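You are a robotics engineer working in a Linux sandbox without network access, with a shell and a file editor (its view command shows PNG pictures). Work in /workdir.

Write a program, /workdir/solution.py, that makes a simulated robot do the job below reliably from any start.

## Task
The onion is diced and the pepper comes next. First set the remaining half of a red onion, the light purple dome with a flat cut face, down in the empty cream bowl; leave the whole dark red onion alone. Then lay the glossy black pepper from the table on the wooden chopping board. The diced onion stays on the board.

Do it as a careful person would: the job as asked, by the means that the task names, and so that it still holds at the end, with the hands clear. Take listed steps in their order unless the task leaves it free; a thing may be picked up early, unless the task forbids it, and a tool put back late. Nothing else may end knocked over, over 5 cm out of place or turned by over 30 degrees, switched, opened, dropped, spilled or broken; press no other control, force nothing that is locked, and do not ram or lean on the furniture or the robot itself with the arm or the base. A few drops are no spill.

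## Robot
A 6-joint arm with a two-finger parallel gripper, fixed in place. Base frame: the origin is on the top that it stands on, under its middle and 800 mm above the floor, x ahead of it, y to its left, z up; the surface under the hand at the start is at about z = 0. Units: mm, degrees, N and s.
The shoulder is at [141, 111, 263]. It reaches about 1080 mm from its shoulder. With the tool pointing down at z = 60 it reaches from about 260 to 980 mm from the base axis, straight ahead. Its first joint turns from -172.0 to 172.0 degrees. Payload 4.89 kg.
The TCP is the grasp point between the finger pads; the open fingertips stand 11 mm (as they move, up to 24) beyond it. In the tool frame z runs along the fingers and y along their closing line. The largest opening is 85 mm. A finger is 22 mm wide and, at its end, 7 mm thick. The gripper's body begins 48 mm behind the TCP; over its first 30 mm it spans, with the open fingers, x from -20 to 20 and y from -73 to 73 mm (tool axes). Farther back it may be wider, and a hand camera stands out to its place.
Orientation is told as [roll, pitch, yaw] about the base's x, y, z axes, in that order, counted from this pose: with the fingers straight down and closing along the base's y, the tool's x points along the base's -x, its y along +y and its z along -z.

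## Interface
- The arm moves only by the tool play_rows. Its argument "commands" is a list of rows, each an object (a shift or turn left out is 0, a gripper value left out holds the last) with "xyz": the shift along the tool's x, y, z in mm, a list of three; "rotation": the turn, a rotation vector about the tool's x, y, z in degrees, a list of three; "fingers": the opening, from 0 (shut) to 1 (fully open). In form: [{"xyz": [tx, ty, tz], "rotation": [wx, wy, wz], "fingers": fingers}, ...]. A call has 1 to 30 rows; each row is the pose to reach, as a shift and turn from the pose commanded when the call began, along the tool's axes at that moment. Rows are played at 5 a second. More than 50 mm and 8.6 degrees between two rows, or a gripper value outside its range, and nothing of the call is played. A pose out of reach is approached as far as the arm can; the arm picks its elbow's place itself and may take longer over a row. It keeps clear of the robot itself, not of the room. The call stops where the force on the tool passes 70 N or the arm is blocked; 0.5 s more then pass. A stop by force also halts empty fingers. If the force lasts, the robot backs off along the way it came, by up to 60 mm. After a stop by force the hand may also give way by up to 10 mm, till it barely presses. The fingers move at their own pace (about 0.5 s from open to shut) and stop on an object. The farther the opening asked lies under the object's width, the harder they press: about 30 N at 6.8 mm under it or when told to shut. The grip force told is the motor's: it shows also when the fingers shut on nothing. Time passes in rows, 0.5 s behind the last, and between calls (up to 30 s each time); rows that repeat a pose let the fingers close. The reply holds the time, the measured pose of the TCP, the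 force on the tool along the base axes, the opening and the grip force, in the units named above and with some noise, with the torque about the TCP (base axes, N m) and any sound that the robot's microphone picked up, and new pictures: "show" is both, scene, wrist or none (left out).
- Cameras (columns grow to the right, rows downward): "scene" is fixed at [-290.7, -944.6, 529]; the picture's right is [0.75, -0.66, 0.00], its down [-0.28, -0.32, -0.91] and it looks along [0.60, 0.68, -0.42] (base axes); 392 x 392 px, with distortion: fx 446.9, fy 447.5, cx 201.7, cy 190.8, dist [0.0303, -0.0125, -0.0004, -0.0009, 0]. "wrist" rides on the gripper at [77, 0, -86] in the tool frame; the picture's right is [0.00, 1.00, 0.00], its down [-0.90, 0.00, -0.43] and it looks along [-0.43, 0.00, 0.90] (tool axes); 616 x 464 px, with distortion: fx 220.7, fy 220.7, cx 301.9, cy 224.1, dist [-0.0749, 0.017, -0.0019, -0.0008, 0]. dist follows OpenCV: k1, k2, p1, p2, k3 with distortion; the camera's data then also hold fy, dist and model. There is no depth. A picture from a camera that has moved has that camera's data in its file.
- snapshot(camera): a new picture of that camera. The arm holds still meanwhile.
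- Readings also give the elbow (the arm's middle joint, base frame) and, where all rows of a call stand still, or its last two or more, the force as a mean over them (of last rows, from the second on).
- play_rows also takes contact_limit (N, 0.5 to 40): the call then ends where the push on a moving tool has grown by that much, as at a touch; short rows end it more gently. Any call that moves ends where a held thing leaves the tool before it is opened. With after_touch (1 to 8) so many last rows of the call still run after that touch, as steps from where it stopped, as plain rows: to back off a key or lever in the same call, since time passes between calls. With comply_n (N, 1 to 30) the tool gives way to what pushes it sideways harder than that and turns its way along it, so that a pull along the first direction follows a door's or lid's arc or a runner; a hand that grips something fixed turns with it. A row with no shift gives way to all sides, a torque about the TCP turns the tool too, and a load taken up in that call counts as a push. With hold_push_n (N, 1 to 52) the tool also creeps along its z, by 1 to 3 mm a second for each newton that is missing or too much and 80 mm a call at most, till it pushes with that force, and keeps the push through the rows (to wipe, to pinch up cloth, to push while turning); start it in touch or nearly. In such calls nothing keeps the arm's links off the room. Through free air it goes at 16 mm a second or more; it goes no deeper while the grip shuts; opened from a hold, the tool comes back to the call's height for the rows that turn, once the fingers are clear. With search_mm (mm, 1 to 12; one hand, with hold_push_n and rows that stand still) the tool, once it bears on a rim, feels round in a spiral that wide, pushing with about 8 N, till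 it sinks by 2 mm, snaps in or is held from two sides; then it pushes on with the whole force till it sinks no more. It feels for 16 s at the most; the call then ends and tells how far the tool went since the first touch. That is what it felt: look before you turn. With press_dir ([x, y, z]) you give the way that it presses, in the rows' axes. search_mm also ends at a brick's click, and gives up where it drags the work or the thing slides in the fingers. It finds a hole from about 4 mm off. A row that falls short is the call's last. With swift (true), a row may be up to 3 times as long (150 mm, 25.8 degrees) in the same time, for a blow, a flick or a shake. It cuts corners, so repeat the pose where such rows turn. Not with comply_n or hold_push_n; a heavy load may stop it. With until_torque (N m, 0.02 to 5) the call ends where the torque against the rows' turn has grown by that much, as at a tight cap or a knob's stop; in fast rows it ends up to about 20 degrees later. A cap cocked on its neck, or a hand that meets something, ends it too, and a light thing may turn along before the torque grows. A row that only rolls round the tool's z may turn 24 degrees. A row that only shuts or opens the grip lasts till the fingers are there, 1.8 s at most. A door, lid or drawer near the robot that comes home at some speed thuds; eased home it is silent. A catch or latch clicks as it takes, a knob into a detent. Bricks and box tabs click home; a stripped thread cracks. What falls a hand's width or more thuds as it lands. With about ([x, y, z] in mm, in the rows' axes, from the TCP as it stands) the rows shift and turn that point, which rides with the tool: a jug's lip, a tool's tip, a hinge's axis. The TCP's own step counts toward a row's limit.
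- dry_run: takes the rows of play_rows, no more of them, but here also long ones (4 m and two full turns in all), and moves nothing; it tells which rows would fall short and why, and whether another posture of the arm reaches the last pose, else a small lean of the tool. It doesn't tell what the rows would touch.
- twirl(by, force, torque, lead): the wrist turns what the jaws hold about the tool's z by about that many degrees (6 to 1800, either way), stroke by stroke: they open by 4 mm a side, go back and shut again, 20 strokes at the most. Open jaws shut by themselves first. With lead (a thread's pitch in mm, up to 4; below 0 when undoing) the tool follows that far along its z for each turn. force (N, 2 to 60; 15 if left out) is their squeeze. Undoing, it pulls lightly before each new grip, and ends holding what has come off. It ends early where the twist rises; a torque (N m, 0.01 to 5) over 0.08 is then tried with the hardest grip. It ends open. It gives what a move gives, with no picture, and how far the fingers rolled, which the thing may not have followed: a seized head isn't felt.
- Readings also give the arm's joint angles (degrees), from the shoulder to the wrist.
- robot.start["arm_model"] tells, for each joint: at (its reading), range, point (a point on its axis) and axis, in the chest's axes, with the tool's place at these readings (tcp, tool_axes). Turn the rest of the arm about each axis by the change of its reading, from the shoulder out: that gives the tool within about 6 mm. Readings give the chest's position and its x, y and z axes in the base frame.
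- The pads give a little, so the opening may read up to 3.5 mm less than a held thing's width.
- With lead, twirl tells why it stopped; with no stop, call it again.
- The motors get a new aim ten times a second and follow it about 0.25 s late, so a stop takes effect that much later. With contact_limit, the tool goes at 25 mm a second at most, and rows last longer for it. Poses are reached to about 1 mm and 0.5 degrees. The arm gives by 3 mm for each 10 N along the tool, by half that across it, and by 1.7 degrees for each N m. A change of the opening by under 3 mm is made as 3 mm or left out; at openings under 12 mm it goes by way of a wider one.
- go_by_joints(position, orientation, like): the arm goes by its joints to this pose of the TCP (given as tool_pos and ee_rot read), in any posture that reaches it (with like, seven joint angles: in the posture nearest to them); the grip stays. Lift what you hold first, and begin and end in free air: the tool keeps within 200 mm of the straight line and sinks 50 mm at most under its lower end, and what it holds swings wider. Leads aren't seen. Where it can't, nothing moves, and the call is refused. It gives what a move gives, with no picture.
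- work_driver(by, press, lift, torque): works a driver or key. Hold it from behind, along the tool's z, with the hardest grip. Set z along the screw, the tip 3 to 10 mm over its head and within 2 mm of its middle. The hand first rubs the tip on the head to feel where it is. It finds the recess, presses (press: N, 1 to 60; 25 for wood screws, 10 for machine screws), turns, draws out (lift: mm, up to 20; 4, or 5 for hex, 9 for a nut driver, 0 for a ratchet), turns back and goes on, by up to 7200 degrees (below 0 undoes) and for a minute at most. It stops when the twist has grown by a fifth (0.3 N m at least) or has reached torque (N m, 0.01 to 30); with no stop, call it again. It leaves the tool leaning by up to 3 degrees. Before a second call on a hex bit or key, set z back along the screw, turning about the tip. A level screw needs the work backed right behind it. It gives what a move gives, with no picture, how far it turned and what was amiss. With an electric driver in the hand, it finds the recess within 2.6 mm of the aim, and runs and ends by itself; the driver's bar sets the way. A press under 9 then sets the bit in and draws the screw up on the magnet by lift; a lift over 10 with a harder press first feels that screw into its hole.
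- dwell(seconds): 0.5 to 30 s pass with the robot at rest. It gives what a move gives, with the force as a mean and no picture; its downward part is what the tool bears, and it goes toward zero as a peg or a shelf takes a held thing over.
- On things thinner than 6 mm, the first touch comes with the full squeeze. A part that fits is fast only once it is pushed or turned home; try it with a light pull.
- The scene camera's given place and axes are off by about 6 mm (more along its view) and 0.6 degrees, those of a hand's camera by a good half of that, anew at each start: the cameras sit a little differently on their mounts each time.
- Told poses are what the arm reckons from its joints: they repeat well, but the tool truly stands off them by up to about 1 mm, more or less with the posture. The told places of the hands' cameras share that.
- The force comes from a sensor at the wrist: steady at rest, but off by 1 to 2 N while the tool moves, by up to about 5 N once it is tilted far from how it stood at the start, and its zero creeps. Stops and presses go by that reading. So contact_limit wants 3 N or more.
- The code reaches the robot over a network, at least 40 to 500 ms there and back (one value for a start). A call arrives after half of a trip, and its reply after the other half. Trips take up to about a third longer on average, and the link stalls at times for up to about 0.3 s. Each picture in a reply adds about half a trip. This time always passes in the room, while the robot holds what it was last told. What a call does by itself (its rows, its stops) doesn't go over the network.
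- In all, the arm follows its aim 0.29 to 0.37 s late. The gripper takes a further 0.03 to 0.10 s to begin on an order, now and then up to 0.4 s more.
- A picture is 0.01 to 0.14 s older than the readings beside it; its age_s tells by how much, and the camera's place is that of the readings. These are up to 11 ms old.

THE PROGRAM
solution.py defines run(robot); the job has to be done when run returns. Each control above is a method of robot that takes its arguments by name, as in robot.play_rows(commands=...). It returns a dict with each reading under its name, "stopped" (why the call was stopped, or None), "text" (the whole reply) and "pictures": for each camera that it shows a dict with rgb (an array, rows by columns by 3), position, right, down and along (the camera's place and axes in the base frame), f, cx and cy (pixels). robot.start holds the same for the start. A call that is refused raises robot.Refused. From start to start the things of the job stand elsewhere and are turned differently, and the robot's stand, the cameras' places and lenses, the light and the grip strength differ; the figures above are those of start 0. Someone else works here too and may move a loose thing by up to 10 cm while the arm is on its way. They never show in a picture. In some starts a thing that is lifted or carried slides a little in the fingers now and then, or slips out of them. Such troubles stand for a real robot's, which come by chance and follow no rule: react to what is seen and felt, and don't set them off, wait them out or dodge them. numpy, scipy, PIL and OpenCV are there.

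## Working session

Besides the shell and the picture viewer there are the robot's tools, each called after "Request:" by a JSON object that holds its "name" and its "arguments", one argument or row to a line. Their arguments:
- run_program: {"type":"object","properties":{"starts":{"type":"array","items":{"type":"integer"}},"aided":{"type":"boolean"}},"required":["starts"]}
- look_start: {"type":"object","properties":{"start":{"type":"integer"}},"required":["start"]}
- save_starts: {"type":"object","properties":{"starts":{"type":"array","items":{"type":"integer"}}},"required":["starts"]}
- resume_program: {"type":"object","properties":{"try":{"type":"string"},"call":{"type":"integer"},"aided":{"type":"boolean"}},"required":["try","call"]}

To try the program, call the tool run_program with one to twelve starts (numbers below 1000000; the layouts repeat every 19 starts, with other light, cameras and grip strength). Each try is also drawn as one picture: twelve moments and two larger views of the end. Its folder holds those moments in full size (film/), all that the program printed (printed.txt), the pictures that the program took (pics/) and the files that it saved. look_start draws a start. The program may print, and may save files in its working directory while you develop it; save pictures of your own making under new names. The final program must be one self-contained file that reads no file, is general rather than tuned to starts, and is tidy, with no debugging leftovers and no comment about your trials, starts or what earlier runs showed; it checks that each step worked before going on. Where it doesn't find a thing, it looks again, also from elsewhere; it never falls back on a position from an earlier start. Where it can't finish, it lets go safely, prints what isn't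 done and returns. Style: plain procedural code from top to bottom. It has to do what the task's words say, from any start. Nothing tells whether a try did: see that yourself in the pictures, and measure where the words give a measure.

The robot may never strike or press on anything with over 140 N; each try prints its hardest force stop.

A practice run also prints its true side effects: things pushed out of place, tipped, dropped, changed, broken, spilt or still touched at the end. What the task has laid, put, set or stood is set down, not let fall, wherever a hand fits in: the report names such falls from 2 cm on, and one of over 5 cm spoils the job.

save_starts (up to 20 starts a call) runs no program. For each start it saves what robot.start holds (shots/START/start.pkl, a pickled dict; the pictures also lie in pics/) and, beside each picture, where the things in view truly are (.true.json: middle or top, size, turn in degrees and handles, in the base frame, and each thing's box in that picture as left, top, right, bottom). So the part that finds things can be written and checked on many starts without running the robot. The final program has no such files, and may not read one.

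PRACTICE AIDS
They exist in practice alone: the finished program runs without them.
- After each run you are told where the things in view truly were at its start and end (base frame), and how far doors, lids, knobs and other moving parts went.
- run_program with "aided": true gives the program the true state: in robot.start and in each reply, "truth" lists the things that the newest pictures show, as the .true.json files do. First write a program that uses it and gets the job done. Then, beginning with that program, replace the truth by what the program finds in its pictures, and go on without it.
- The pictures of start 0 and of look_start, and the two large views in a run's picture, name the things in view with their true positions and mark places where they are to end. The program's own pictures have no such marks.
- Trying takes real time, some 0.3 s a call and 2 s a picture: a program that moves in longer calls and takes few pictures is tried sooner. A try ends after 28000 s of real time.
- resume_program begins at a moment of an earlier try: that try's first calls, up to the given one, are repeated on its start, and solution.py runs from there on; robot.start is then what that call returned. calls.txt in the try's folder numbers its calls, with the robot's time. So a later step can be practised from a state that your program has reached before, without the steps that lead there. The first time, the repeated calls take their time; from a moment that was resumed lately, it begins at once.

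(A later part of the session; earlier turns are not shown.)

View /workdir/dev/a.png

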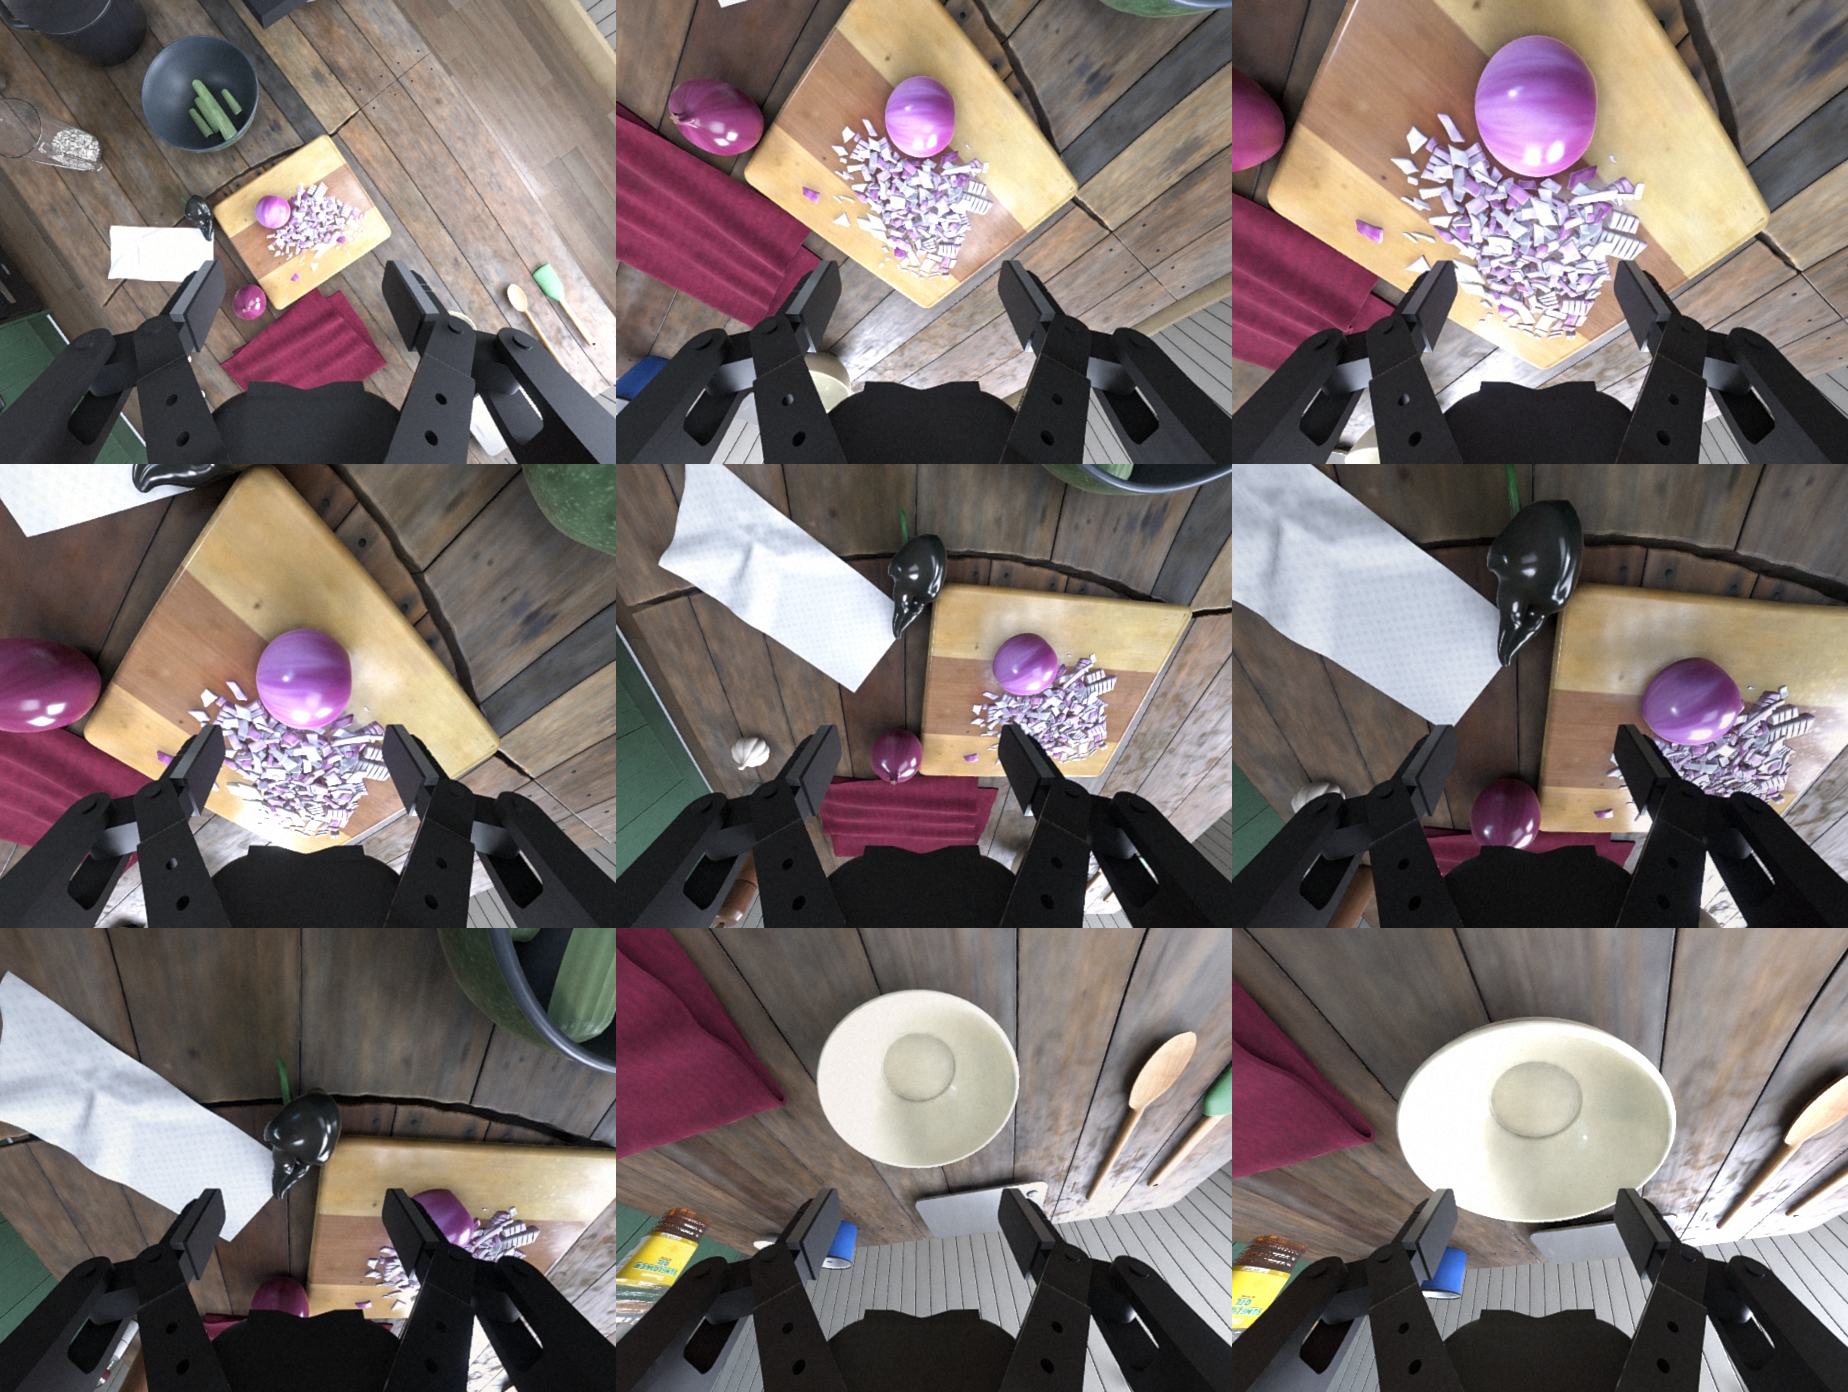

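```bash
cd /workdir; cat > dev/aided.py <<'E'
import numpy as np, cv2, pickle
from scipy.spatial.transform import Rotation as Rot
DOWN = np.diag([-1.0, 1.0, -1.0])
CAM = np.array([77.0, 0.0, -86.0])
S = {}
LOG = []
def wrap(a, period=360.0):
    return (a + period / 2) % period - period / 2
def azimuth(p):
    return np.degrees(np.arctan2(p[1], p[0]))
def unit(a):
    return np.array([np.cos(np.radians(a)), np.sin(np.radians(a))])
def axes(p, twist, lean):
    az = azimuth(p)
    return Rot.from_euler("zyz", [twist, -lean, az], degrees=True).as_matrix() @ DOWN
def pose_of(r):
    return np.array(r["tool_pos"], float), Rot.from_euler("xyz", r["ee_rot"], degrees=True).as_matrix() @ DOWN
def polar(r):
    p, R = pose_of(r)
    M = Rot.from_euler("z", -azimuth(p), degrees=True).as_matrix() @ R @ DOWN
    return np.array([np.hypot(p[0], p[1]), azimuth(p), p[2], np.degrees(np.arctan2(M[1, 0], M[1, 1])), np.degrees(np.arctan2(-M[0, 2], M[2, 2]))])
def rows_to(r, p, twist, lean, step=42.0, turn=7.5):
    p0, R0 = pose_of(r)
    a = polar(r); b = np.array([np.hypot(p[0], p[1]), azimuth(p), p[2], twist, lean])
    d = b - a
    length = np.sqrt(d[0] ** 2 + d[2] ** 2 + (max(a[0], b[0]) * np.radians(d[1])) ** 2)
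    n = int(np.ceil(max(1, length / step, np.hypot(abs(d[1] + d[3]), abs(d[4])) / turn)))
    rows = []
    for k in range(1, n + 1):
        q = a + d * k / n
        pk = np.append(q[0] * unit(q[1]), q[2])
        rows.append({"xyz": (R0.T @ (pk - p0)).tolist(), "rotation": Rot.from_matrix(R0.T @ axes(pk, q[3], q[4])).as_rotvec(degrees=True).tolist()})
    return rows
def go(robot, p, twist, lean=0.0, step=42.0, **kw):
    while True:
        rows = rows_to(S["r"], p, twist, lean, step)
        if len(rows) <= 22:
            S["r"] = robot.play_rows(commands=rows + rows[-1:], **kw)
            if S["r"]["stopped"]: print("   stopped:", S["r"]["stopped"])
            return S["r"]
        S["r"] = robot.play_rows(commands=rows[:20])
        if S["r"]["stopped"]: print("   stopped:", S["r"]["stopped"]); return S["r"]
def grip(robot, w):
    S["r"] = robot.play_rows(commands=[{"fingers": min(1, w / 85)}] * 3)
def tip(w):
    return 11 + np.sqrt(57 ** 2 - (w / 2 - 5.5) ** 2) - 43.4
def say(tag):
    r = S["r"]; print(tag, "t", r["clock"], r["tool_pos"], r["ee_rot"], "F", r["contact_force"], "open", r["opening"], r["grasp_force"])
def look(robot, tag):
    r = robot.snapshot(camera="wrist")
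    T = {t["name"]: t for t in r["truth"] if t["name"] != "onion piece"}
    S["T"].update(T)
    LOG.append(dict(tag=tag, pic=r["pictures"]["wrist"], seen=T, known=dict(S["T"]), pose=pose_of(S["r"]), opening=S["r"]["opening"]))
    pickle.dump(LOG, open("log.pkl", "wb"))
def lean_for(p):
    return float(np.clip((np.hypot(p[0], p[1]) - 935 + max(0, p[2] - 60) * 0.2) / 6.0, 0, 45))
def cam_over(robot, xy, z, yaw):
    R = Rot.from_euler("z", yaw, degrees=True).as_matrix() @ DOWN
    p = np.array([xy[0], xy[1], z]) - R @ CAM
    go(robot, p, wrap(yaw - azimuth(p)), lean_for(p))
def run(robot):
    S["r"] = robot.start
    T = S["T"] = {t["name"]: t for t in robot.start["truth"]}
    for rad, az in ((500, -75), (500, -35), (760, -45), (760, -10), (760, 25), (500, 5)):
        go(robot, np.append(rad * unit(az), 380), 0); look(robot, "survey")
    o = np.array(T["onion half"]["centre"])
    cam_over(robot, o, 300, azimuth(o)); look(robot, "onion_mid")
    o = np.array(T["onion half"]["centre"])
    yaw = azimuth(o) + wrap(T["onion half"]["yaw"] - 90 - azimuth(o), 180)
    cam_over(robot, o, 210, yaw + 180); look(robot, "onion_top")
    cam_over(robot, o, 210, yaw); look(robot, "onion_top")
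    o = np.array(T["onion half"]["centre"]); tw = wrap(yaw - azimuth(o))
    go(robot, [o[0], o[1], 95], tw); look(robot, "onion_low")
    o = np.array(T["onion half"]["centre"])
    go(robot, [o[0], o[1], 85], tw)
    go(robot, [o[0], o[1], 20], tw, step=10, contact_limit=5); say("touch")
    z = S["r"]["tool_pos"][2]
    go(robot, [o[0], o[1], z + 4.5], tw); say("backed"); look(robot, "onion_around")
    grip(robot, 0); say("gripped"); w = S["r"]["opening"]
    go(robot, [o[0], o[1], 130], tw, step=25); say("lifted"); look(robot, "onion_held")
    b = np.array(T["cereal bowl"]["centre"]); ln = lean_for([b[0], b[1], 150])
    go(robot, [b[0], b[1], 150], 0, ln); say("over bowl"); look(robot, "bowl_held")
    b = np.array(T["cereal bowl"]["centre"]); ln = lean_for([b[0], b[1], 60])
    go(robot, [b[0], b[1], 110], 0, ln); look(robot, "bowl_held")
    go(robot, [b[0], b[1], 10], 0, ln, step=10, contact_limit=4); say("touch")
    grip(robot, w + 8); say("released")
    p, R = pose_of(S["r"])
    go(robot, p - R[:, 2] * 110, 0, ln, step=20); say("up"); grip(robot, 85)
    go(robot, [b[0], b[1], 200], 0, lean_for([b[0], b[1], 200])); look(robot, "bowl_after")
    print(T["onion half"], T["cereal bowl"])
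    q = np.array(T["poblano pepper"]["centre"])
    go(robot, [S["r"]["tool_pos"][0]*0.9, S["r"]["tool_pos"][1]*0.9, 260], 0, 5)
    bd = np.array(T["chopping board"]["top"])
    cam_over(robot, bd - 40 * np.append(unit(azimuth(bd)), 0), 380, azimuth(bd)); look(robot, "board")
    cam_over(robot, q, 320, azimuth(q)); look(robot, "pepper_mid")
    q = np.array(T["poblano pepper"]["centre"])
    yaw = azimuth(q) + wrap(T["poblano pepper"]["yaw"] - azimuth(q), 180)
    cam_over(robot, q, 240, yaw); look(robot, "pepper_top")
    q = np.array(T["poblano pepper"]["centre"]); q[:2] += 8 * unit(T["poblano pepper"]["yaw"]); tw = wrap(yaw - azimuth(q))
    go(robot, [q[0], q[1], 110], tw); look(robot, "pepper_low")
    go(robot, [q[0], q[1], 28], tw, step=10, contact_limit=5); say("down"); look(robot, "pepper_around")
    grip(robot, 0); say("gripped"); w = S["r"]["opening"]
    go(robot, [q[0], q[1], 130], tw, step=25); say("lifted")
    by = T["chopping board"]["yaw"]; bd = np.array(T["chopping board"]["top"])
    g = bd[:2] + 80 * unit(by) + 70 * unit(by + 90)
    tw = wrap(by + 90 - azimuth(g), 180)
    go(robot, [g[0], g[1], 130], tw); look(robot, "board_held")
    go(robot, [g[0], g[1], 75], tw)
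    go(robot, [g[0], g[1], 30], tw, step=10, contact_limit=4); say("touch")
    grip(robot, w + 15); say("released")
    go(robot, [g[0], g[1], 150], tw, step=25); grip(robot, 85)
    cam_over(robot, g, 320, azimuth(g) + tw); look(robot, "pepper_after")
    print(T["poblano pepper"])
E
cp dev/aided.py solution.py
```

```text
(no output)
```

Request:
{"name": "run_program", "arguments": {
  "starts": [6],
  "aided": true
}}

```text
start 6: the program ran to its end; ended at 94 s after 60 calls; force stops 0; side effects: none; picture: runs/003_start6/film.png
truly, at the start (base frame, mm): onion half middle [498.0, -449.0, 38.0], turned 131.0 degrees; cereal bowl middle [992.0, -294.0, 34.0], turned -154.0 degrees; poblano pepper middle [399.0, -591.0, 26.0], turned -179.0 degrees; chopping board top [559.0, -406.0, 18.0], turned -180.0 degrees; measuring jug middle [80.0, -760.0, 73.0], turned 20.0 degrees; enamel bowl middle [206.0, -421.0, 49.0], turned -180.0 degrees; celery stick middle [217.0, -418.0, 38.0], turned 178.0 degrees; celery stick middle [203.0, -466.0, 8.0], turned -179.0 degrees; celery stick middle [198.0, -438.0, 8.0], turned 179.0 degrees; celery stick middle [206.0, -370.0, 8.0], turned 178.0 degrees; paper towel middle [411.0, -750.0, 2.0], its own corners [[442.0, -597.0, 0.0], [272.0, -818.0, 1.0], [381.0, -902.0, 10.0], [552.0, -683.0, 0.0]], 100% lying open; casserole lid middle [-170.0, -520.0, 135.0], turned -100.0 degrees
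truly, at the end (base frame, mm): onion half middle [995.0, -297.0, 37.0], turned 72.0 degrees; cereal bowl middle [992.0, -294.0, 34.0], turned -154.0 degrees; poblano pepper middle [481.0, -484.0, 43.0], turned 90.0 degrees; chopping board top [559.0, -406.0, 18.0], turned -180.0 degrees; onion piece middle [543.0, -487.0, 21.0], turned -180.0 degrees; onion piece middle [553.0, -471.0, 28.0], turned 179.0 degrees; onion piece middle [567.0, -502.0, 21.0], turned -180.0 degrees; onion piece middle [561.0, -491.0, 21.0], turned -180.0 degrees; onion piece middle [569.0, -473.0, 29.0], turned 178.0 degrees; onion piece middle [560.0, -479.0, 22.0], turned -180.0 degrees; onion piece middle [547.0, -467.0, 21.0], turned -180.0 degrees; onion piece middle [567.0, -479.0, 22.0], turned -180.0 degrees; onion piece middle [553.0, -452.0, 27.0], turned -180.0 degrees; onion piece middle [553.0, -447.0, 29.0], turned -180.0 degrees; onion piece middle [550.0, -462.0, 21.0], turned -180.0 degrees; onion piece middle [564.0, -451.0, 31.0], turned 158.0 degrees
truly, parts that move: kitchen scale tare button slides from 0 (shut) to 2 (open) mm: -0 at the start, -0 to -0 on the way, -0 at the end
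   stopped: stopped in row 8: the force on the tool changed by as much as was asked; the commanded pose now lies on the row's line, as far along as the tool got
touch t 38.9 [498.7, -449.4, 28.8] [0.0, 0.0, 40.7] F [-0.5, -0.3, 1.2] open 85.2 0.5
backed t 40.0 [497.8, -448.5, 32.7] [-0.2, 0.0, 40.7] F [-0.7, 0.2, -0.3] open 85.2 0.0
gripped t 41.7 [498.3, -448.6, 33.9] [-0.1, 0.0, 41.1] F [-1.1, 0.4, 1.7] open 70.8 21.5
lifted t 43.4 [497.2, -449.1, 129.5] [-0.1, 0.0, 41.1] F [0.4, 0.8, -2.0] open 70.8 21.3
over bowl t 48.4 [992.8, -296.1, 149.7] [0.1, -19.6, -16.7] F [-1.2, 0.2, -3.2] open 70.8 21.9
   stopped: stopped in row 9: the force on the tool changed by as much as was asked; the commanded pose now lies on the row's line, as far along as the tool got
touch t 53.5 [991.8, -294.2, 39.7] [-0.1, -16.7, -16.6] F [-0.9, -0.1, -3.2] open 70.8 21.9
released t 55.1 [991.8, -294.1, 40.0] [-0.1, -16.7, -16.6] F [-0.5, 0.5, -1.4] open 79.2 0.0
up t 58.2 [961.8, -285.3, 145.7] [0.3, -16.4, -16.2] F [-0.7, 0.2, -2.1] open 79.2 0.1
{'name': 'onion half', 'centre': [995.0, -297.0, 37.0], 'size': [76.0, 85.0, 41.0], 'yaw': 72.0, 'tilt': 7, 'foot_top_z': [11.0, 63.0]} {'name': 'cereal bowl', 'centre': [992.0, -294.0, 34.0], 'size': [150.0, 148.0, 68.0], 'yaw': -154.0, 'tilt': 0, 'foot_top_z': [0.0, 68.0]}
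down t 76.6 [390.0, -591.4, 27.9] [0.1, -0.1, 0.8] F [0.2, -0.5, 0.4] open 85.2 0.2
gripped t 78.9 [390.2, -592.0, 32.0] [-0.4, 0.0, 0.9] F [-1.7, -0.3, 8.5] open 58.4 22.6
lifted t 80.7 [390.0, -590.9, 125.9] [0.3, -0.2, 0.9] F [0.1, 0.0, -1.1] open 58.0 22.3
   stopped: stopped in row 4: the force on the tool changed by as much as was asked; the commanded pose now lies on the row's line, as far along as the tool got
touch t 87.7 [479.2, -476.0, 49.7] [-0.2, 0.1, -89.9] F [0.1, 0.0, 0.2] open 58.0 21.5
released t 89.2 [479.2, -476.0, 49.7] [-0.2, 0.1, -89.9] F [-0.3, 0.5, -0.4] open 74.0 0.0
{'name': 'poblano pepper', 'centre': [481.0, -484.0, 43.0], 'size': [136.0, 63.0, 51.0], 'yaw': 90.0, 'tilt': 4, 'foot_top_z': [15.0, 72.0]}
```

Request:
{"name": "run_program", "arguments": {
  "starts": [19,20,21,22,23,24,26,27,28,29],
  "aided": true
}}

```text
start 19: the program crashed; ended at 82 s after 51 calls; force stops 0; side effects: poblano is still touched; picture: runs/004_start19/film.png
truly, at the start (base frame, mm): onion half middle [348.0, -399.0, 38.0], turned 131.0 degrees; cereal bowl middle [828.0, -223.0, 34.0], turned -8.0 degrees; poblano pepper middle [131.0, -572.0, 25.0], turned 3.0 degrees; chopping board top [409.0, -356.0, 18.0], turned -180.0 degrees; onion piece middle [490.0, -347.0, 34.0], turned 179.0 degrees; onion piece middle [480.0, -360.0, 31.0], turned 180.0 degrees; onion piece middle [449.0, -341.0, 34.0], turned 175.0 degrees; onion piece middle [439.0, -380.0, 34.0], turned -177.0 degrees; onion piece middle [460.0, -381.0, 31.0], turned -180.0 degrees; onion piece middle [463.0, -354.0, 31.0], turned 155.0 degrees; onion piece middle [454.0, -327.0, 33.0], turned -179.0 degrees; onion piece middle [429.0, -330.0, 36.0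], turned 177.0 degrees; onion piece middle [418.0, -330.0, 38.0], turned -179.0 degrees; onion piece middle [439.0, -357.0, 32.0], turned -178.0 degrees; onion piece middle [475.0, -329.0, 30.0], turned 178.0 degrees; onion piece middle [458.0, -313.0, 33.0], turned -179.0 degrees
truly, at the end (base frame, mm): onion half middle [829.0, -224.0, 37.0], turned 75.0 degrees; cereal bowl middle [828.0, -223.0, 34.0], turned -7.0 degrees; poblano pepper middle [130.0, -571.0, 124.0], turned 3.0 degrees; chopping board top [409.0, -356.0, 18.0], turned -180.0 degrees; celery stick middle [53.0, -416.0, 8.0], turned -179.0 degrees; paper towel middle [261.0, -700.0, 2.0], its own corners [[292.0, -547.0, 0.0], [122.0, -768.0, 1.0], [231.0, -852.0, 10.0], [402.0, -633.0, 0.0]], 100% lying open; celery stick middle [67.0, -368.0, 38.0], turned 178.0 degrees; enamel bowl middle [56.0, -371.0, 49.0], turned -180.0 degrees; celery stick middle [48.0, -388.0, 8.0], turned 179.0 degrees; measuring jug middle [-70.0, -710.0, 73.0], turned 20.0 degrees; celery stick middle [56.0, -320.0, 8.0], turned 178.0 degrees; onion piece middle [417.0, -452.0, 21.0], turned -180.0 degrees; onion piece middle [436.0, -449.0, 22.0], turned 180.0 degrees; onion piece middle [430.0, -428.0, 22.0], turned 180.0 degrees; onion piece middle [362.0, -328.0, 31.0], turned 179.0 degrees; onion piece middle [394.0, -350.0, 35.0], turned 179.0 degrees
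   stopped: stopped in row 7: the force on the tool changed by as much as was asked; the commanded pose now lies on the row's line, as far along as the tool got
touch t 39.8 [332.3, -456.1, 28.8] [0.0, -0.1, 41.2] F [-0.3, 0.2, 1.1] open 85.1 0.3
backed t 40.9 [331.2, -456.0, 33.0] [0.0, -0.1, 40.7] F [-0.4, -0.3, 0.0] open 85.1 0.1
gripped t 42.6 [331.4, -456.5, 34.5] [0.0, -0.1, 40.7] F [-0.2, 0.7, 2.8] open 70.3 23.9
lifted t 44.4 [332.3, -455.4, 128.8] [-0.2, 0.0, 41.2] F [-0.6, -0.1, -1.2] open 70.3 23.5
over bowl t 48.6 [828.9, -224.6, 148.5] [0.0, 0.1, -15.1] F [0.0, -0.5, -1.8] open 70.3 23.8
   stopped: stopped in row 10: the force on the tool changed by as much as was asked; the commanded pose now lies on the row's line, as far along as the tool got
touch t 54.2 [828.0, -222.8, 34.2] [-0.1, 0.1, -15.1] F [-0.3, -0.1, -1.6] open 70.3 23.9
released t 55.7 [828.0, -222.8, 34.3] [-0.1, 0.1, -15.1] F [-0.1, -0.2, 0.0] open 78.7 0.1
up t 57.8 [828.0, -222.9, 143.6] [-0.1, 0.1, -15.1] F [-0.5, 0.2, 0.7] open 78.7 0.0
{'name': 'onion half', 'centre': [829.0, -224.0, 37.0], 'size': [76.0, 85.0, 41.0], 'yaw': 75.0, 'tilt': 2, 'foot_top_z': [15.0, 60.0]} {'name': 'cereal bowl', 'centre': [828.0, -223.0, 34.0], 'size': [150.0, 148.0, 68.0], 'yaw': -7.0, 'tilt': 0, 'foot_top_z': [0.0, 68.0]}
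down t 77.7 [139.4, -571.3, 28.4] [0.1, 0.0, 2.8] F [-0.3, -0.7, 0.9] open 85.1 0.0
gripped t 79.6 [139.1, -571.3, 29.9] [0.1, 0.0, 2.8] F [0.1, 0.3, 3.2] open 57.1 24.1
lifted t 81.6 [138.3, -571.3, 128.3] [-0.1, 0.0, 3.3] F [-0.8, -0.5, -1.1] open 57.1 24.0
Traceback (most recent call last):
  File "solution.py", line 104, in run
    by = T["chopping board"]["yaw"]; bd = np.array(T["chopping board"]["top"])
                                                   ~~~~~~~~~~~~~~~~~~~^^^^^^^
KeyError: 'top'

start 20: the program ran to its end; ended at 91 s after 60 calls; force stops 0; side effects: onion half broken; picture: runs/004_start20/film.png
truly, at the start (base frame, mm): onion half middle [398.0, -350.0, 38.0], turned 131.0 degrees; cereal bowl middle [943.0, -186.0, 34.0], turned -60.0 degrees; poblano pepper middle [298.0, -491.0, 26.0], turned -179.0 degrees; chopping board top [459.0, -306.0, 18.0], turned 180.0 degrees; onion piece middle [467.0, -229.0, 33.0], turned 179.0 degrees; onion piece middle [474.0, -259.0, 36.0], turned 178.0 degrees; onion piece middle [487.0, -231.0, 30.0], turned -179.0 degrees; onion piece middle [499.0, -253.0, 33.0], turned -171.0 degrees; onion piece middle [463.0, -215.0, 30.0], turned -177.0 degrees; onion piece middle [516.0, -248.0, 33.0], turned -175.0 degrees; onion piece middle [475.0, -221.0, 29.0], turned -179.0 degrees; onion piece middle [456.0, -261.0, 36.0], turned 178.0 degrees; onion piece middle [473.0, -237.0, 30.0], turned -171.0 degrees; onion piece middle [457.0, -236.0, 32.0], turned -172.0 degrees; onion piece middle [487.0, -248.0, 31.0], turned 167.0 degrees; onion piece middle [468.0, -280.0, 38.0], turned -179.0 degrees
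truly, at the end (base frame, mm): onion half middle [944.0, -188.0, 37.0], turned 79.0 degrees; cereal bowl middle [943.0, -186.0, 34.0], turned -60.0 degrees; poblano pepper middle [381.0, -385.0, 43.0], turned 89.0 degrees; chopping board top [459.0, -306.0, 18.0], turned -180.0 degrees; onion piece middle [443.0, -387.0, 21.0], turned -180.0 degrees; onion piece middle [453.0, -371.0, 28.0], turned 179.0 degrees; onion piece middle [467.0, -402.0, 21.0], turned -180.0 degrees; onion piece middle [461.0, -391.0, 21.0], turned -180.0 degrees; onion piece middle [469.0, -373.0, 29.0], turned 178.0 degrees; onion piece middle [460.0, -379.0, 22.0], turned -180.0 degrees; onion piece middle [447.0, -367.0, 21.0], turned -180.0 degrees; onion piece middle [467.0, -379.0, 22.0], turned -180.0 degrees; onion piece middle [452.0, -352.0, 27.0], turned 180.0 degrees; onion piece middle [453.0, -347.0, 29.0], turned -180.0 degrees; onion piece middle [449.0, -362.0, 21.0], turned -180.0 degrees; onion piece middle [464.0, -351.0, 31.0], turned 157.0 degrees
truly, parts that move: kitchen scale tare button slides from 0 (shut) to 2 (open) mm: -0 at the start, -0 to -0 on the way, -0 at the end
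   stopped: stopped in row 7: the force on the tool changed by as much as was asked; the commanded pose now lies on the row's line, as far along as the tool got
touch t 37.7 [398.1, -350.3, 29.0] [0.0, 0.2, 41.0] F [-0.4, -0.1, 0.7] open 85.0 0.5
backed t 38.7 [398.0, -350.1, 33.1] [0.1, 0.3, 41.0] F [-0.5, 0.2, -0.4] open 85.0 0.0
gripped t 40.9 [397.9, -350.0, 35.6] [0.0, 0.0, 41.0] F [1.5, 0.6, 6.6] open 66.1 34.4
lifted t 43.1 [397.9, -350.1, 127.5] [-0.1, -0.2, 41.0] F [-0.6, 0.2, -1.4] open 64.4 34.3
over bowl t 47.2 [943.7, -186.4, 148.3] [0.1, -7.1, -11.2] F [-0.9, 0.0, -1.4] open 64.4 34.9
   stopped: stopped in row 9: the force on the tool changed by as much as was asked; the commanded pose now lies on the row's line, as far along as the tool got
touch t 52.1 [943.0, -186.5, 44.1] [0.0, -4.3, -11.2] F [-0.3, 0.2, -1.8] open 64.4 35.1
released t 53.6 [943.1, -186.5, 44.2] [0.0, -4.4, -11.2] F [-0.4, 0.0, -0.3] open 74.9 0.1
up t 55.6 [934.4, -184.6, 153.9] [0.0, -4.4, -11.2] F [-0.7, 0.1, -0.6] open 74.9 0.0
{'name': 'onion half', 'centre': [944.0, -188.0, 37.0], 'size': [76.0, 85.0, 41.0], 'yaw': 79.0, 'tilt': 5, 'foot_top_z': [12.0, 62.0]} {'name': 'cereal bowl', 'centre': [943.0, -186.0, 34.0], 'size': [150.0, 148.0, 68.0], 'yaw': -60.0, 'tilt': 0, 'foot_top_z': [0.0, 68.0]}
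down t 74.0 [290.0, -491.4, 27.8] [0.0, 0.2, 1.0] F [-0.5, -0.4, 0.1] open 85.0 0.0
gripped t 75.9 [290.0, -491.7, 30.9] [-0.4, 0.3, 1.1] F [0.4, -0.4, 7.4] open 57.0 37.3
lifted t 77.6 [289.8, -490.9, 127.1] [0.2, -0.1, 1.1] F [-0.2, 0.1, -0.8] open 56.7 36.2
   stopped: stopped in row 4: the force on the tool changed by as much as was asked; the commanded pose now lies on the row's line, as far along as the tool got
touch t 84.6 [378.9, -376.3, 49.1] [-0.3, 0.0, -90.0] F [0.4, -0.1, 0.8] open 56.7 35.4
released t 86.1 [378.9, -376.2, 49.0] [-0.3, 0.0, -90.0] F [0.0, -0.1, 0.2] open 72.4 0.1
{'name': 'poblano pepper', 'centre': [381.0, -385.0, 43.0], 'size': [136.0, 63.0, 51.0], 'yaw': 89.0, 'tilt': 4, 'foot_top_z': [15.0, 72.0]}

start 21: the program crashed; ended at 82 s after 51 calls; force stops 0; side effects: poblano is still touched; picture: runs/004_start21/film.png
truly, at the start (base frame, mm): onion half middle [498.0, -449.0, 38.0], turned 131.0 degrees; cereal bowl middle [843.0, -37.0, 34.0], turned 178.0 degrees; poblano pepper middle [300.0, -641.0, 25.0], turned 105.0 degrees; chopping board top [559.0, -406.0, 18.0], turned -180.0 degrees; onion piece middle [636.0, -271.0, 21.0], turned -164.0 degrees; onion piece middle [614.0, -280.0, 20.0], turned 125.0 degrees; onion piece middle [631.0, -282.0, 20.0], turned 65.0 degrees; onion piece middle [619.0, -290.0, 20.0], turned -41.0 degrees; onion piece middle [592.0, -296.0, 23.0], turned -180.0 degrees; onion piece middle [596.0, -298.0, 23.0], turned -180.0 degrees; onion piece middle [574.0, -306.0, 31.0], turned 180.0 degrees; onion piece middle [637.0, -296.0, 19.0], turned 139.0 degrees; onion piece middle [577.0, -307.0, 27.0], turned 180.0 degrees; onion piece middle [600.0, -303.0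, 23.0], turned -180.0 degrees; onion piece middle [574.0, -306.0, 21.0], turned -180.0 degrees; onion piece middle [603.0, -308.0, 23.0], turned -180.0 degrees
truly, at the end (base frame, mm): onion half middle [843.0, -38.0, 37.0], turned 87.0 degrees; cereal bowl middle [843.0, -37.0, 34.0], turned 178.0 degrees; poblano pepper middle [299.0, -642.0, 125.0], turned 105.0 degrees; chopping board top [559.0, -406.0, 18.0], turned -180.0 degrees; paper towel middle [411.0, -750.0, 2.0], its own corners [[442.0, -597.0, 0.0], [272.0, -818.0, 1.0], [381.0, -902.0, 10.0], [552.0, -683.0, 0.0]], 100% lying open; celery stick middle [203.0, -466.0, 8.0], turned -179.0 degrees; enamel bowl middle [206.0, -421.0, 49.0], turned -180.0 degrees; measuring jug middle [80.0, -760.0, 73.0], turned 20.0 degrees; onion piece middle [543.0, -486.0, 21.0], turned -180.0 degrees; onion piece middle [567.0, -502.0, 21.0], turned -180.0 degrees; onion piece middle [547.0, -467.0, 21.0], turned 180.0 degrees; onion piece middle [560.0, -479.0, 22.0], turned 180.0 degrees; onion piece middle [586.0, -499.0, 22.0], turned 180.0 degrees; onion piece middle [507.0, -394.0, 21.0], turned -180.0 degrees; onion piece middle [580.0, -478.0, 22.0], turned 180.0 degrees; onion piece middle [512.0, -378.0, 31.0], turned 179.0 degrees
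   stopped: stopped in row 7: the force on the tool changed by as much as was asked; the commanded pose now lies on the row's line, as far along as the tool got
touch t 41.4 [498.5, -449.1, 28.9] [0.0, -0.1, 40.8] F [0.4, -0.1, 1.6] open 85.3 0.6
backed t 42.5 [497.5, -449.0, 33.0] [-0.1, -0.1, 40.8] F [0.0, -0.1, -0.2] open 85.3 0.0
gripped t 44.2 [497.5, -449.2, 33.7] [0.0, 0.0, 41.2] F [-0.4, -0.5, 2.7] open 71.2 18.9
lifted t 45.9 [498.2, -448.1, 129.6] [0.0, 0.1, 40.7] F [0.4, 0.0, -2.2] open 71.2 18.9
over bowl t 50.1 [841.6, -36.0, 149.2] [-0.1, 0.1, -2.2] F [0.0, -0.3, -1.8] open 71.2 18.7
   stopped: stopped in row 10: the force on the tool changed by as much as was asked; the commanded pose now lies on the row's line, as far along as the tool got
touch t 55.7 [843.1, -36.7, 33.7] [-0.1, 0.1, -2.7] F [0.1, -0.1, -1.4] open 71.2 18.8
released t 57.2 [843.1, -36.8, 33.9] [0.4, 0.1, -2.7] F [0.0, -0.2, -0.4] open 79.6 0.0
up t 59.3 [842.9, -36.5, 143.9] [-0.1, -0.1, -2.2] F [0.5, 0.2, -0.6] open 79.6 0.1
{'name': 'onion half', 'centre': [843.0, -38.0, 37.0], 'size': [76.0, 85.0, 41.0], 'yaw': 87.0, 'tilt': 4, 'foot_top_z': [15.0, 60.0]} {'name': 'cereal bowl', 'centre': [843.0, -37.0, 34.0], 'size': [150.0, 148.0, 68.0], 'yaw': 178.0, 'tilt': 0, 'foot_top_z': [0.0, 68.0]}
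down t 77.9 [298.2, -633.2, 27.7] [-0.2, 0.2, -74.9] F [0.3, -0.2, 0.4] open 85.3 0.2
gripped t 79.8 [298.2, -633.1, 29.0] [-0.1, 0.1, -75.2] F [0.2, 0.2, 2.9] open 57.5 19.6
lifted t 81.7 [297.6, -633.6, 129.3] [-0.1, 0.1, -75.3] F [0.2, -0.4, -1.3] open 57.5 19.3
Traceback (most recent call last):
  File "solution.py", line 104, in run
    by = T["chopping board"]["yaw"]; bd = np.array(T["chopping board"]["top"])
                                                   ~~~~~~~~~~~~~~~~~~~^^^^^^^
KeyError: 'top'

start 22: the program crashed; ended at 99 s after 51 calls; force stops 0; side effects: onion half broken; poblano is still touched; picture: runs/004_start22/film.png
truly, at the start (base frame, mm): onion half middle [448.0, -399.0, 38.0], turned 131.0 degrees; cereal bowl middle [907.0, -227.0, 34.0], turned -58.0 degrees; poblano pepper middle [451.0, -769.0, 25.0], turned -68.0 degrees; chopping board top [509.0, -356.0, 18.0], turned -180.0 degrees; onion piece middle [586.0, -221.0, 21.0], turned -164.0 degrees; onion piece middle [602.0, -234.0, 20.0], turned -155.0 degrees; onion piece middle [581.0, -232.0, 20.0], turned 65.0 degrees; onion piece middle [564.0, -230.0, 20.0], turned 125.0 degrees; onion piece middle [569.0, -240.0, 20.0], turned -41.0 degrees; onion piece middle [587.0, -246.0, 19.0], turned 139.0 degrees; onion piece middle [607.0, -250.0, 19.0], turned 147.0 degrees; onion piece middle [542.0, -246.0, 23.0], turned -180.0 degrees; onion piece middle [546.0, -248.0, 23.0], turned -180.0 degrees; onion piece middle [591.0, -258.0, 20.0], turned -43.0 degrees; onion piece middle [618.0, -261.0, 20.0], turned 5.0 degrees; onion piece middle [550.0, -253.0, 23.0], turned -180.0 degrees
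truly, at the end (base frame, mm): onion half middle [907.0, -228.0, 38.0], turned 79.0 degrees; cereal bowl middle [907.0, -227.0, 34.0], turned -58.0 degrees; poblano pepper middle [451.0, -768.0, 124.0], turned -68.0 degrees; chopping board top [509.0, -356.0, 18.0], turned -180.0 degrees; paper towel middle [361.0, -700.0, 2.0], its own corners [[392.0, -547.0, 0.0], [222.0, -768.0, 1.0], [331.0, -852.0, 10.0], [502.0, -633.0, 0.0]], 100% lying open; garlic bulb middle [610.0, -820.0, 26.0], turned -160.0 degrees; red onion middle [591.0, -569.0, 44.0], turned -150.0 degrees; salt shaker middle [720.0, -850.0, 44.0], turned 180.0 degrees; onion piece middle [517.0, -452.0, 21.0], turned -180.0 degrees; pepper mill middle [830.0, -840.0, 90.0], turned 180.0 degrees; onion piece middle [518.0, -364.0, 31.0], turned 180.0 degrees; red towel middle [808.0, -560.0, 7.0], its own corners [[662.0, -422.0, 3.0], [705.0, -377.0, 4.0], [676.0, -700.0, 3.0], [685.0, -748.0, 5.0]], 53% lying open; measuring jug middle [30.0, -710.0, 73.0], turned 20.0 degrees; chopping board middle [509.0, -356.0, 9.0], turned -180.0 degrees; onion piece middle [457.0, -344.0, 21.0], turned -180.0 degrees
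   stopped: stopped in row 7: the force on the tool changed by as much as was asked; the commanded pose now lies on the row's line, as far along as the tool got
touch t 48.9 [428.3, -458.8, 28.6] [0.0, -0.1, 35.8] F [-0.3, -0.2, 1.5] open 85.3 0.4
backed t 50.4 [428.1, -459.8, 32.7] [-0.3, 0.2, 35.4] F [0.3, 0.5, -1.0] open 85.3 0.1
gripped t 53.1 [427.8, -459.5, 35.3] [-0.1, 0.2, 35.4] F [0.5, 2.0, 4.4] open 67.5 32.5
lifted t 55.1 [428.3, -459.3, 127.6] [0.0, -0.2, 35.9] F [-0.1, 0.4, -2.2] open 67.2 30.3
over bowl t 59.9 [907.1, -227.5, 148.6] [-0.4, -3.0, -14.1] F [-0.4, 0.1, -1.9] open 65.6 32.8
   stopped: stopped in row 10: the force on the tool changed by as much as was asked; the commanded pose now lies on the row's line, as far along as the tool got
touch t 66.8 [906.7, -227.0, 34.9] [-0.1, 0.1, -14.1] F [0.3, -0.2, -0.7] open 65.6 32.7
released t 68.7 [906.7, -227.0, 35.1] [-0.1, 0.1, -14.1] F [0.2, 0.3, 0.5] open 75.6 0.0
up t 71.1 [907.2, -227.2, 145.1] [-0.1, 0.1, -14.1] F [0.7, -0.3, -0.4] open 75.6 0.1
{'name': 'onion half', 'centre': [907.0, -228.0, 38.0], 'size': [76.0, 85.0, 41.0], 'yaw': 79.0, 'tilt': 1, 'foot_top_z': [16.0, 59.0]} {'name': 'cereal bowl', 'centre': [907.0, -227.0, 34.0], 'size': [150.0, 148.0, 68.0], 'yaw': -58.0, 'tilt': 0, 'foot_top_z': [0.0, 68.0]}
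down t 93.6 [453.9, -776.4, 27.5] [-0.2, 0.2, -67.7] F [0.1, 0.0, -0.1] open 85.3 0.0
gripped t 96.1 [454.2, -776.9, 29.3] [-0.2, 0.1, -67.7] F [-0.4, 0.0, 3.8] open 53.7 33.0
lifted t 98.3 [453.7, -776.1, 128.4] [0.1, 0.3, -68.1] F [0.2, -0.2, -1.0] open 53.2 32.3
Traceback (most recent call last):
  File "solution.py", line 104, in run
    by = T["chopping board"]["yaw"]; bd = np.array(T["chopping board"]["top"])
                                                   ~~~~~~~~~~~~~~~~~~~^^^^^^^
KeyError: 'top'

start 23: the program ran to its end; ended at 106 s after 60 calls; force stops 0; side effects: none; picture: runs/004_start23/film.png
truly, at the start (base frame, mm): onion half middle [448.0, -399.0, 38.0], turned 131.0 degrees; cereal bowl middle [728.0, -40.0, 34.0], turned -164.0 degrees; poblano pepper middle [349.0, -541.0, 26.0], turned -179.0 degrees; chopping board top [509.0, -356.0, 18.0], turned -180.0 degrees; onion piece middle [462.0, -328.0, 31.0], turned 179.0 degrees; onion piece middle [503.0, -421.0, 28.0], turned 179.0 degrees; onion piece middle [493.0, -436.0, 21.0], turned -180.0 degrees; onion piece middle [457.0, -344.0, 21.0], turned -180.0 degrees; celery stick middle [167.0, -368.0, 38.0], turned 178.0 degrees; onion piece middle [496.0, -372.0, 31.0], turned 180.0 degrees; onion piece middle [451.0, -319.0, 27.0], turned -178.0 degrees; onion piece middle [465.0, -337.0, 24.0], turned 176.0 degrees; onion piece middle [494.0, -350.0, 35.0], turned 180.0 degrees; onion piece middle [502.0, -402.0, 27.0], turned 180.0 degrees; onion piece middle [487.0, -354.0, 28.0], turned -179.0 degrees; onion piece middle [439.0, -313.0, 22.0], turned -180.0 degrees
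truly, at the end (base frame, mm): onion half middle [728.0, -42.0, 37.0], turned 88.0 degrees; cereal bowl middle [728.0, -40.0, 34.0], turned -164.0 degrees; poblano pepper middle [431.0, -435.0, 43.0], turned 89.0 degrees; chopping board top [509.0, -355.0, 18.0], turned -180.0 degrees; onion piece middle [493.0, -436.0, 21.0], turned -180.0 degrees; onion piece middle [503.0, -421.0, 28.0], turned 179.0 degrees; onion piece middle [517.0, -452.0, 21.0], turned -180.0 degrees; onion piece middle [511.0, -441.0, 21.0], turned -180.0 degrees; onion piece middle [519.0, -423.0, 29.0], turned 178.0 degrees; onion piece middle [510.0, -429.0, 22.0], turned -180.0 degrees; onion piece middle [497.0, -417.0, 21.0], turned 180.0 degrees; onion piece middle [517.0, -429.0, 22.0], turned 180.0 degrees; onion piece middle [502.0, -402.0, 27.0], turned 180.0 degrees; onion piece middle [503.0, -397.0, 29.0], turned -180.0 degrees; onion piece middle [499.0, -412.0, 21.0], turned 180.0 degrees; onion piece middle [514.0, -401.0, 31.0], turned 157.0 degrees
   stopped: stopped in row 8: the force on the tool changed by as much as was asked; the commanded pose now lies on the row's line, as far along as the tool got
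touch t 44.3 [448.0, -399.4, 28.2] [0.1, -0.1, 41.0] F [0.1, 0.4, 1.5] open 85.2 0.4
backed t 45.6 [448.1, -399.5, 32.1] [0.2, -0.2, 41.0] F [0.2, -0.3, 0.4] open 85.2 0.0
gripped t 47.8 [448.3, -399.6, 33.9] [0.1, -0.1, 41.1] F [-0.1, 0.0, 3.0] open 69.8 22.9
lifted t 49.8 [447.7, -398.6, 129.0] [0.1, -0.1, 41.0] F [0.3, 0.2, -2.3] open 69.1 22.1
over bowl t 53.9 [728.5, -39.7, 148.5] [0.0, 0.0, -3.2] F [0.3, -0.3, -1.3] open 69.1 22.4
   stopped: stopped in row 10: the force on the tool changed by as much as was asked; the commanded pose now lies on the row's line, as far along as the tool got
touch t 60.5 [728.1, -40.1, 32.9] [-0.1, 0.1, -3.2] F [0.1, -0.3, 1.4] open 69.1 22.4
released t 62.2 [728.1, -40.0, 32.9] [-0.1, 0.1, -3.2] F [0.3, 0.2, 0.8] open 78.7 0.0
up t 64.5 [727.7, -40.0, 143.1] [-0.1, 0.1, -3.2] F [0.5, -0.1, -0.5] open 78.7 0.1
{'name': 'onion half', 'centre': [728.0, -42.0, 37.0], 'size': [76.0, 85.0, 41.0], 'yaw': 88.0, 'tilt': 2, 'foot_top_z': [15.0, 59.0]} {'name': 'cereal bowl', 'centre': [728.0, -40.0, 34.0], 'size': [150.0, 148.0, 68.0], 'yaw': -164.0, 'tilt': 0, 'foot_top_z': [0.0, 68.0]}
down t 86.1 [339.9, -541.2, 28.2] [0.1, 0.2, 1.0] F [0.4, -0.2, 0.2] open 85.2 0.1
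gripped t 88.2 [339.9, -541.6, 30.5] [0.1, 0.2, 1.0] F [-0.3, 1.4, 4.8] open 57.7 24.3
lifted t 90.2 [339.5, -540.0, 127.8] [0.0, -0.3, 1.0] F [0.4, 0.5, -0.8] open 57.4 23.0
   stopped: stopped in row 4: the force on the tool changed by as much as was asked; the commanded pose now lies on the row's line, as far along as the tool got
touch t 98.2 [429.4, -426.1, 48.3] [0.3, -0.2, -90.3] F [0.3, -0.2, 0.7] open 56.7 22.5
released t 99.9 [429.3, -426.1, 48.3] [0.2, -0.2, -90.3] F [0.3, -0.1, 0.4] open 72.5 0.0
{'name': 'poblano pepper', 'centre': [431.0, -435.0, 43.0], 'size': [136.0, 63.0, 51.0], 'yaw': 89.0, 'tilt': 4, 'foot_top_z': [15.0, 72.0]}

start 24: the program ran to its end; ended at 105 s after 60 calls; force stops 0; side effects: none; picture: runs/004_start24/film.png
truly, at the start (base frame, mm): onion half middle [548.0, -349.0, 38.0], turned 131.0 degrees; cereal bowl middle [1006.0, -125.0, 34.0], turned 115.0 degrees; poblano pepper middle [409.0, -547.0, 25.0], turned -170.0 degrees; chopping board top [609.0, -306.0, 18.0], turned -180.0 degrees; celery stick middle [267.0, -318.0, 38.0], turned 178.0 degrees; onion piece middle [562.0, -278.0, 31.0], turned 179.0 degrees; enamel bowl middle [256.0, -321.0, 49.0], turned -180.0 degrees; onion piece middle [557.0, -294.0, 21.0], turned -180.0 degrees; onion piece middle [582.0, -261.0, 30.0], turned -175.0 degrees; onion piece middle [566.0, -268.0, 22.0], turned -180.0 degrees; onion piece middle [589.0, -240.0, 32.0], turned 179.0 degrees; onion piece middle [594.0, -300.0, 35.0], turned 180.0 degrees; onion piece middle [572.0, -217.0, 23.0], turned -180.0 degrees; onion piece middle [575.0, -223.0, 23.0], turned -180.0 degrees; onion piece middle [606.0, -260.0, 36.0], turned 178.0 degrees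; onion piece middle [577.0, -228.0, 23.0], turned -180.0 degrees
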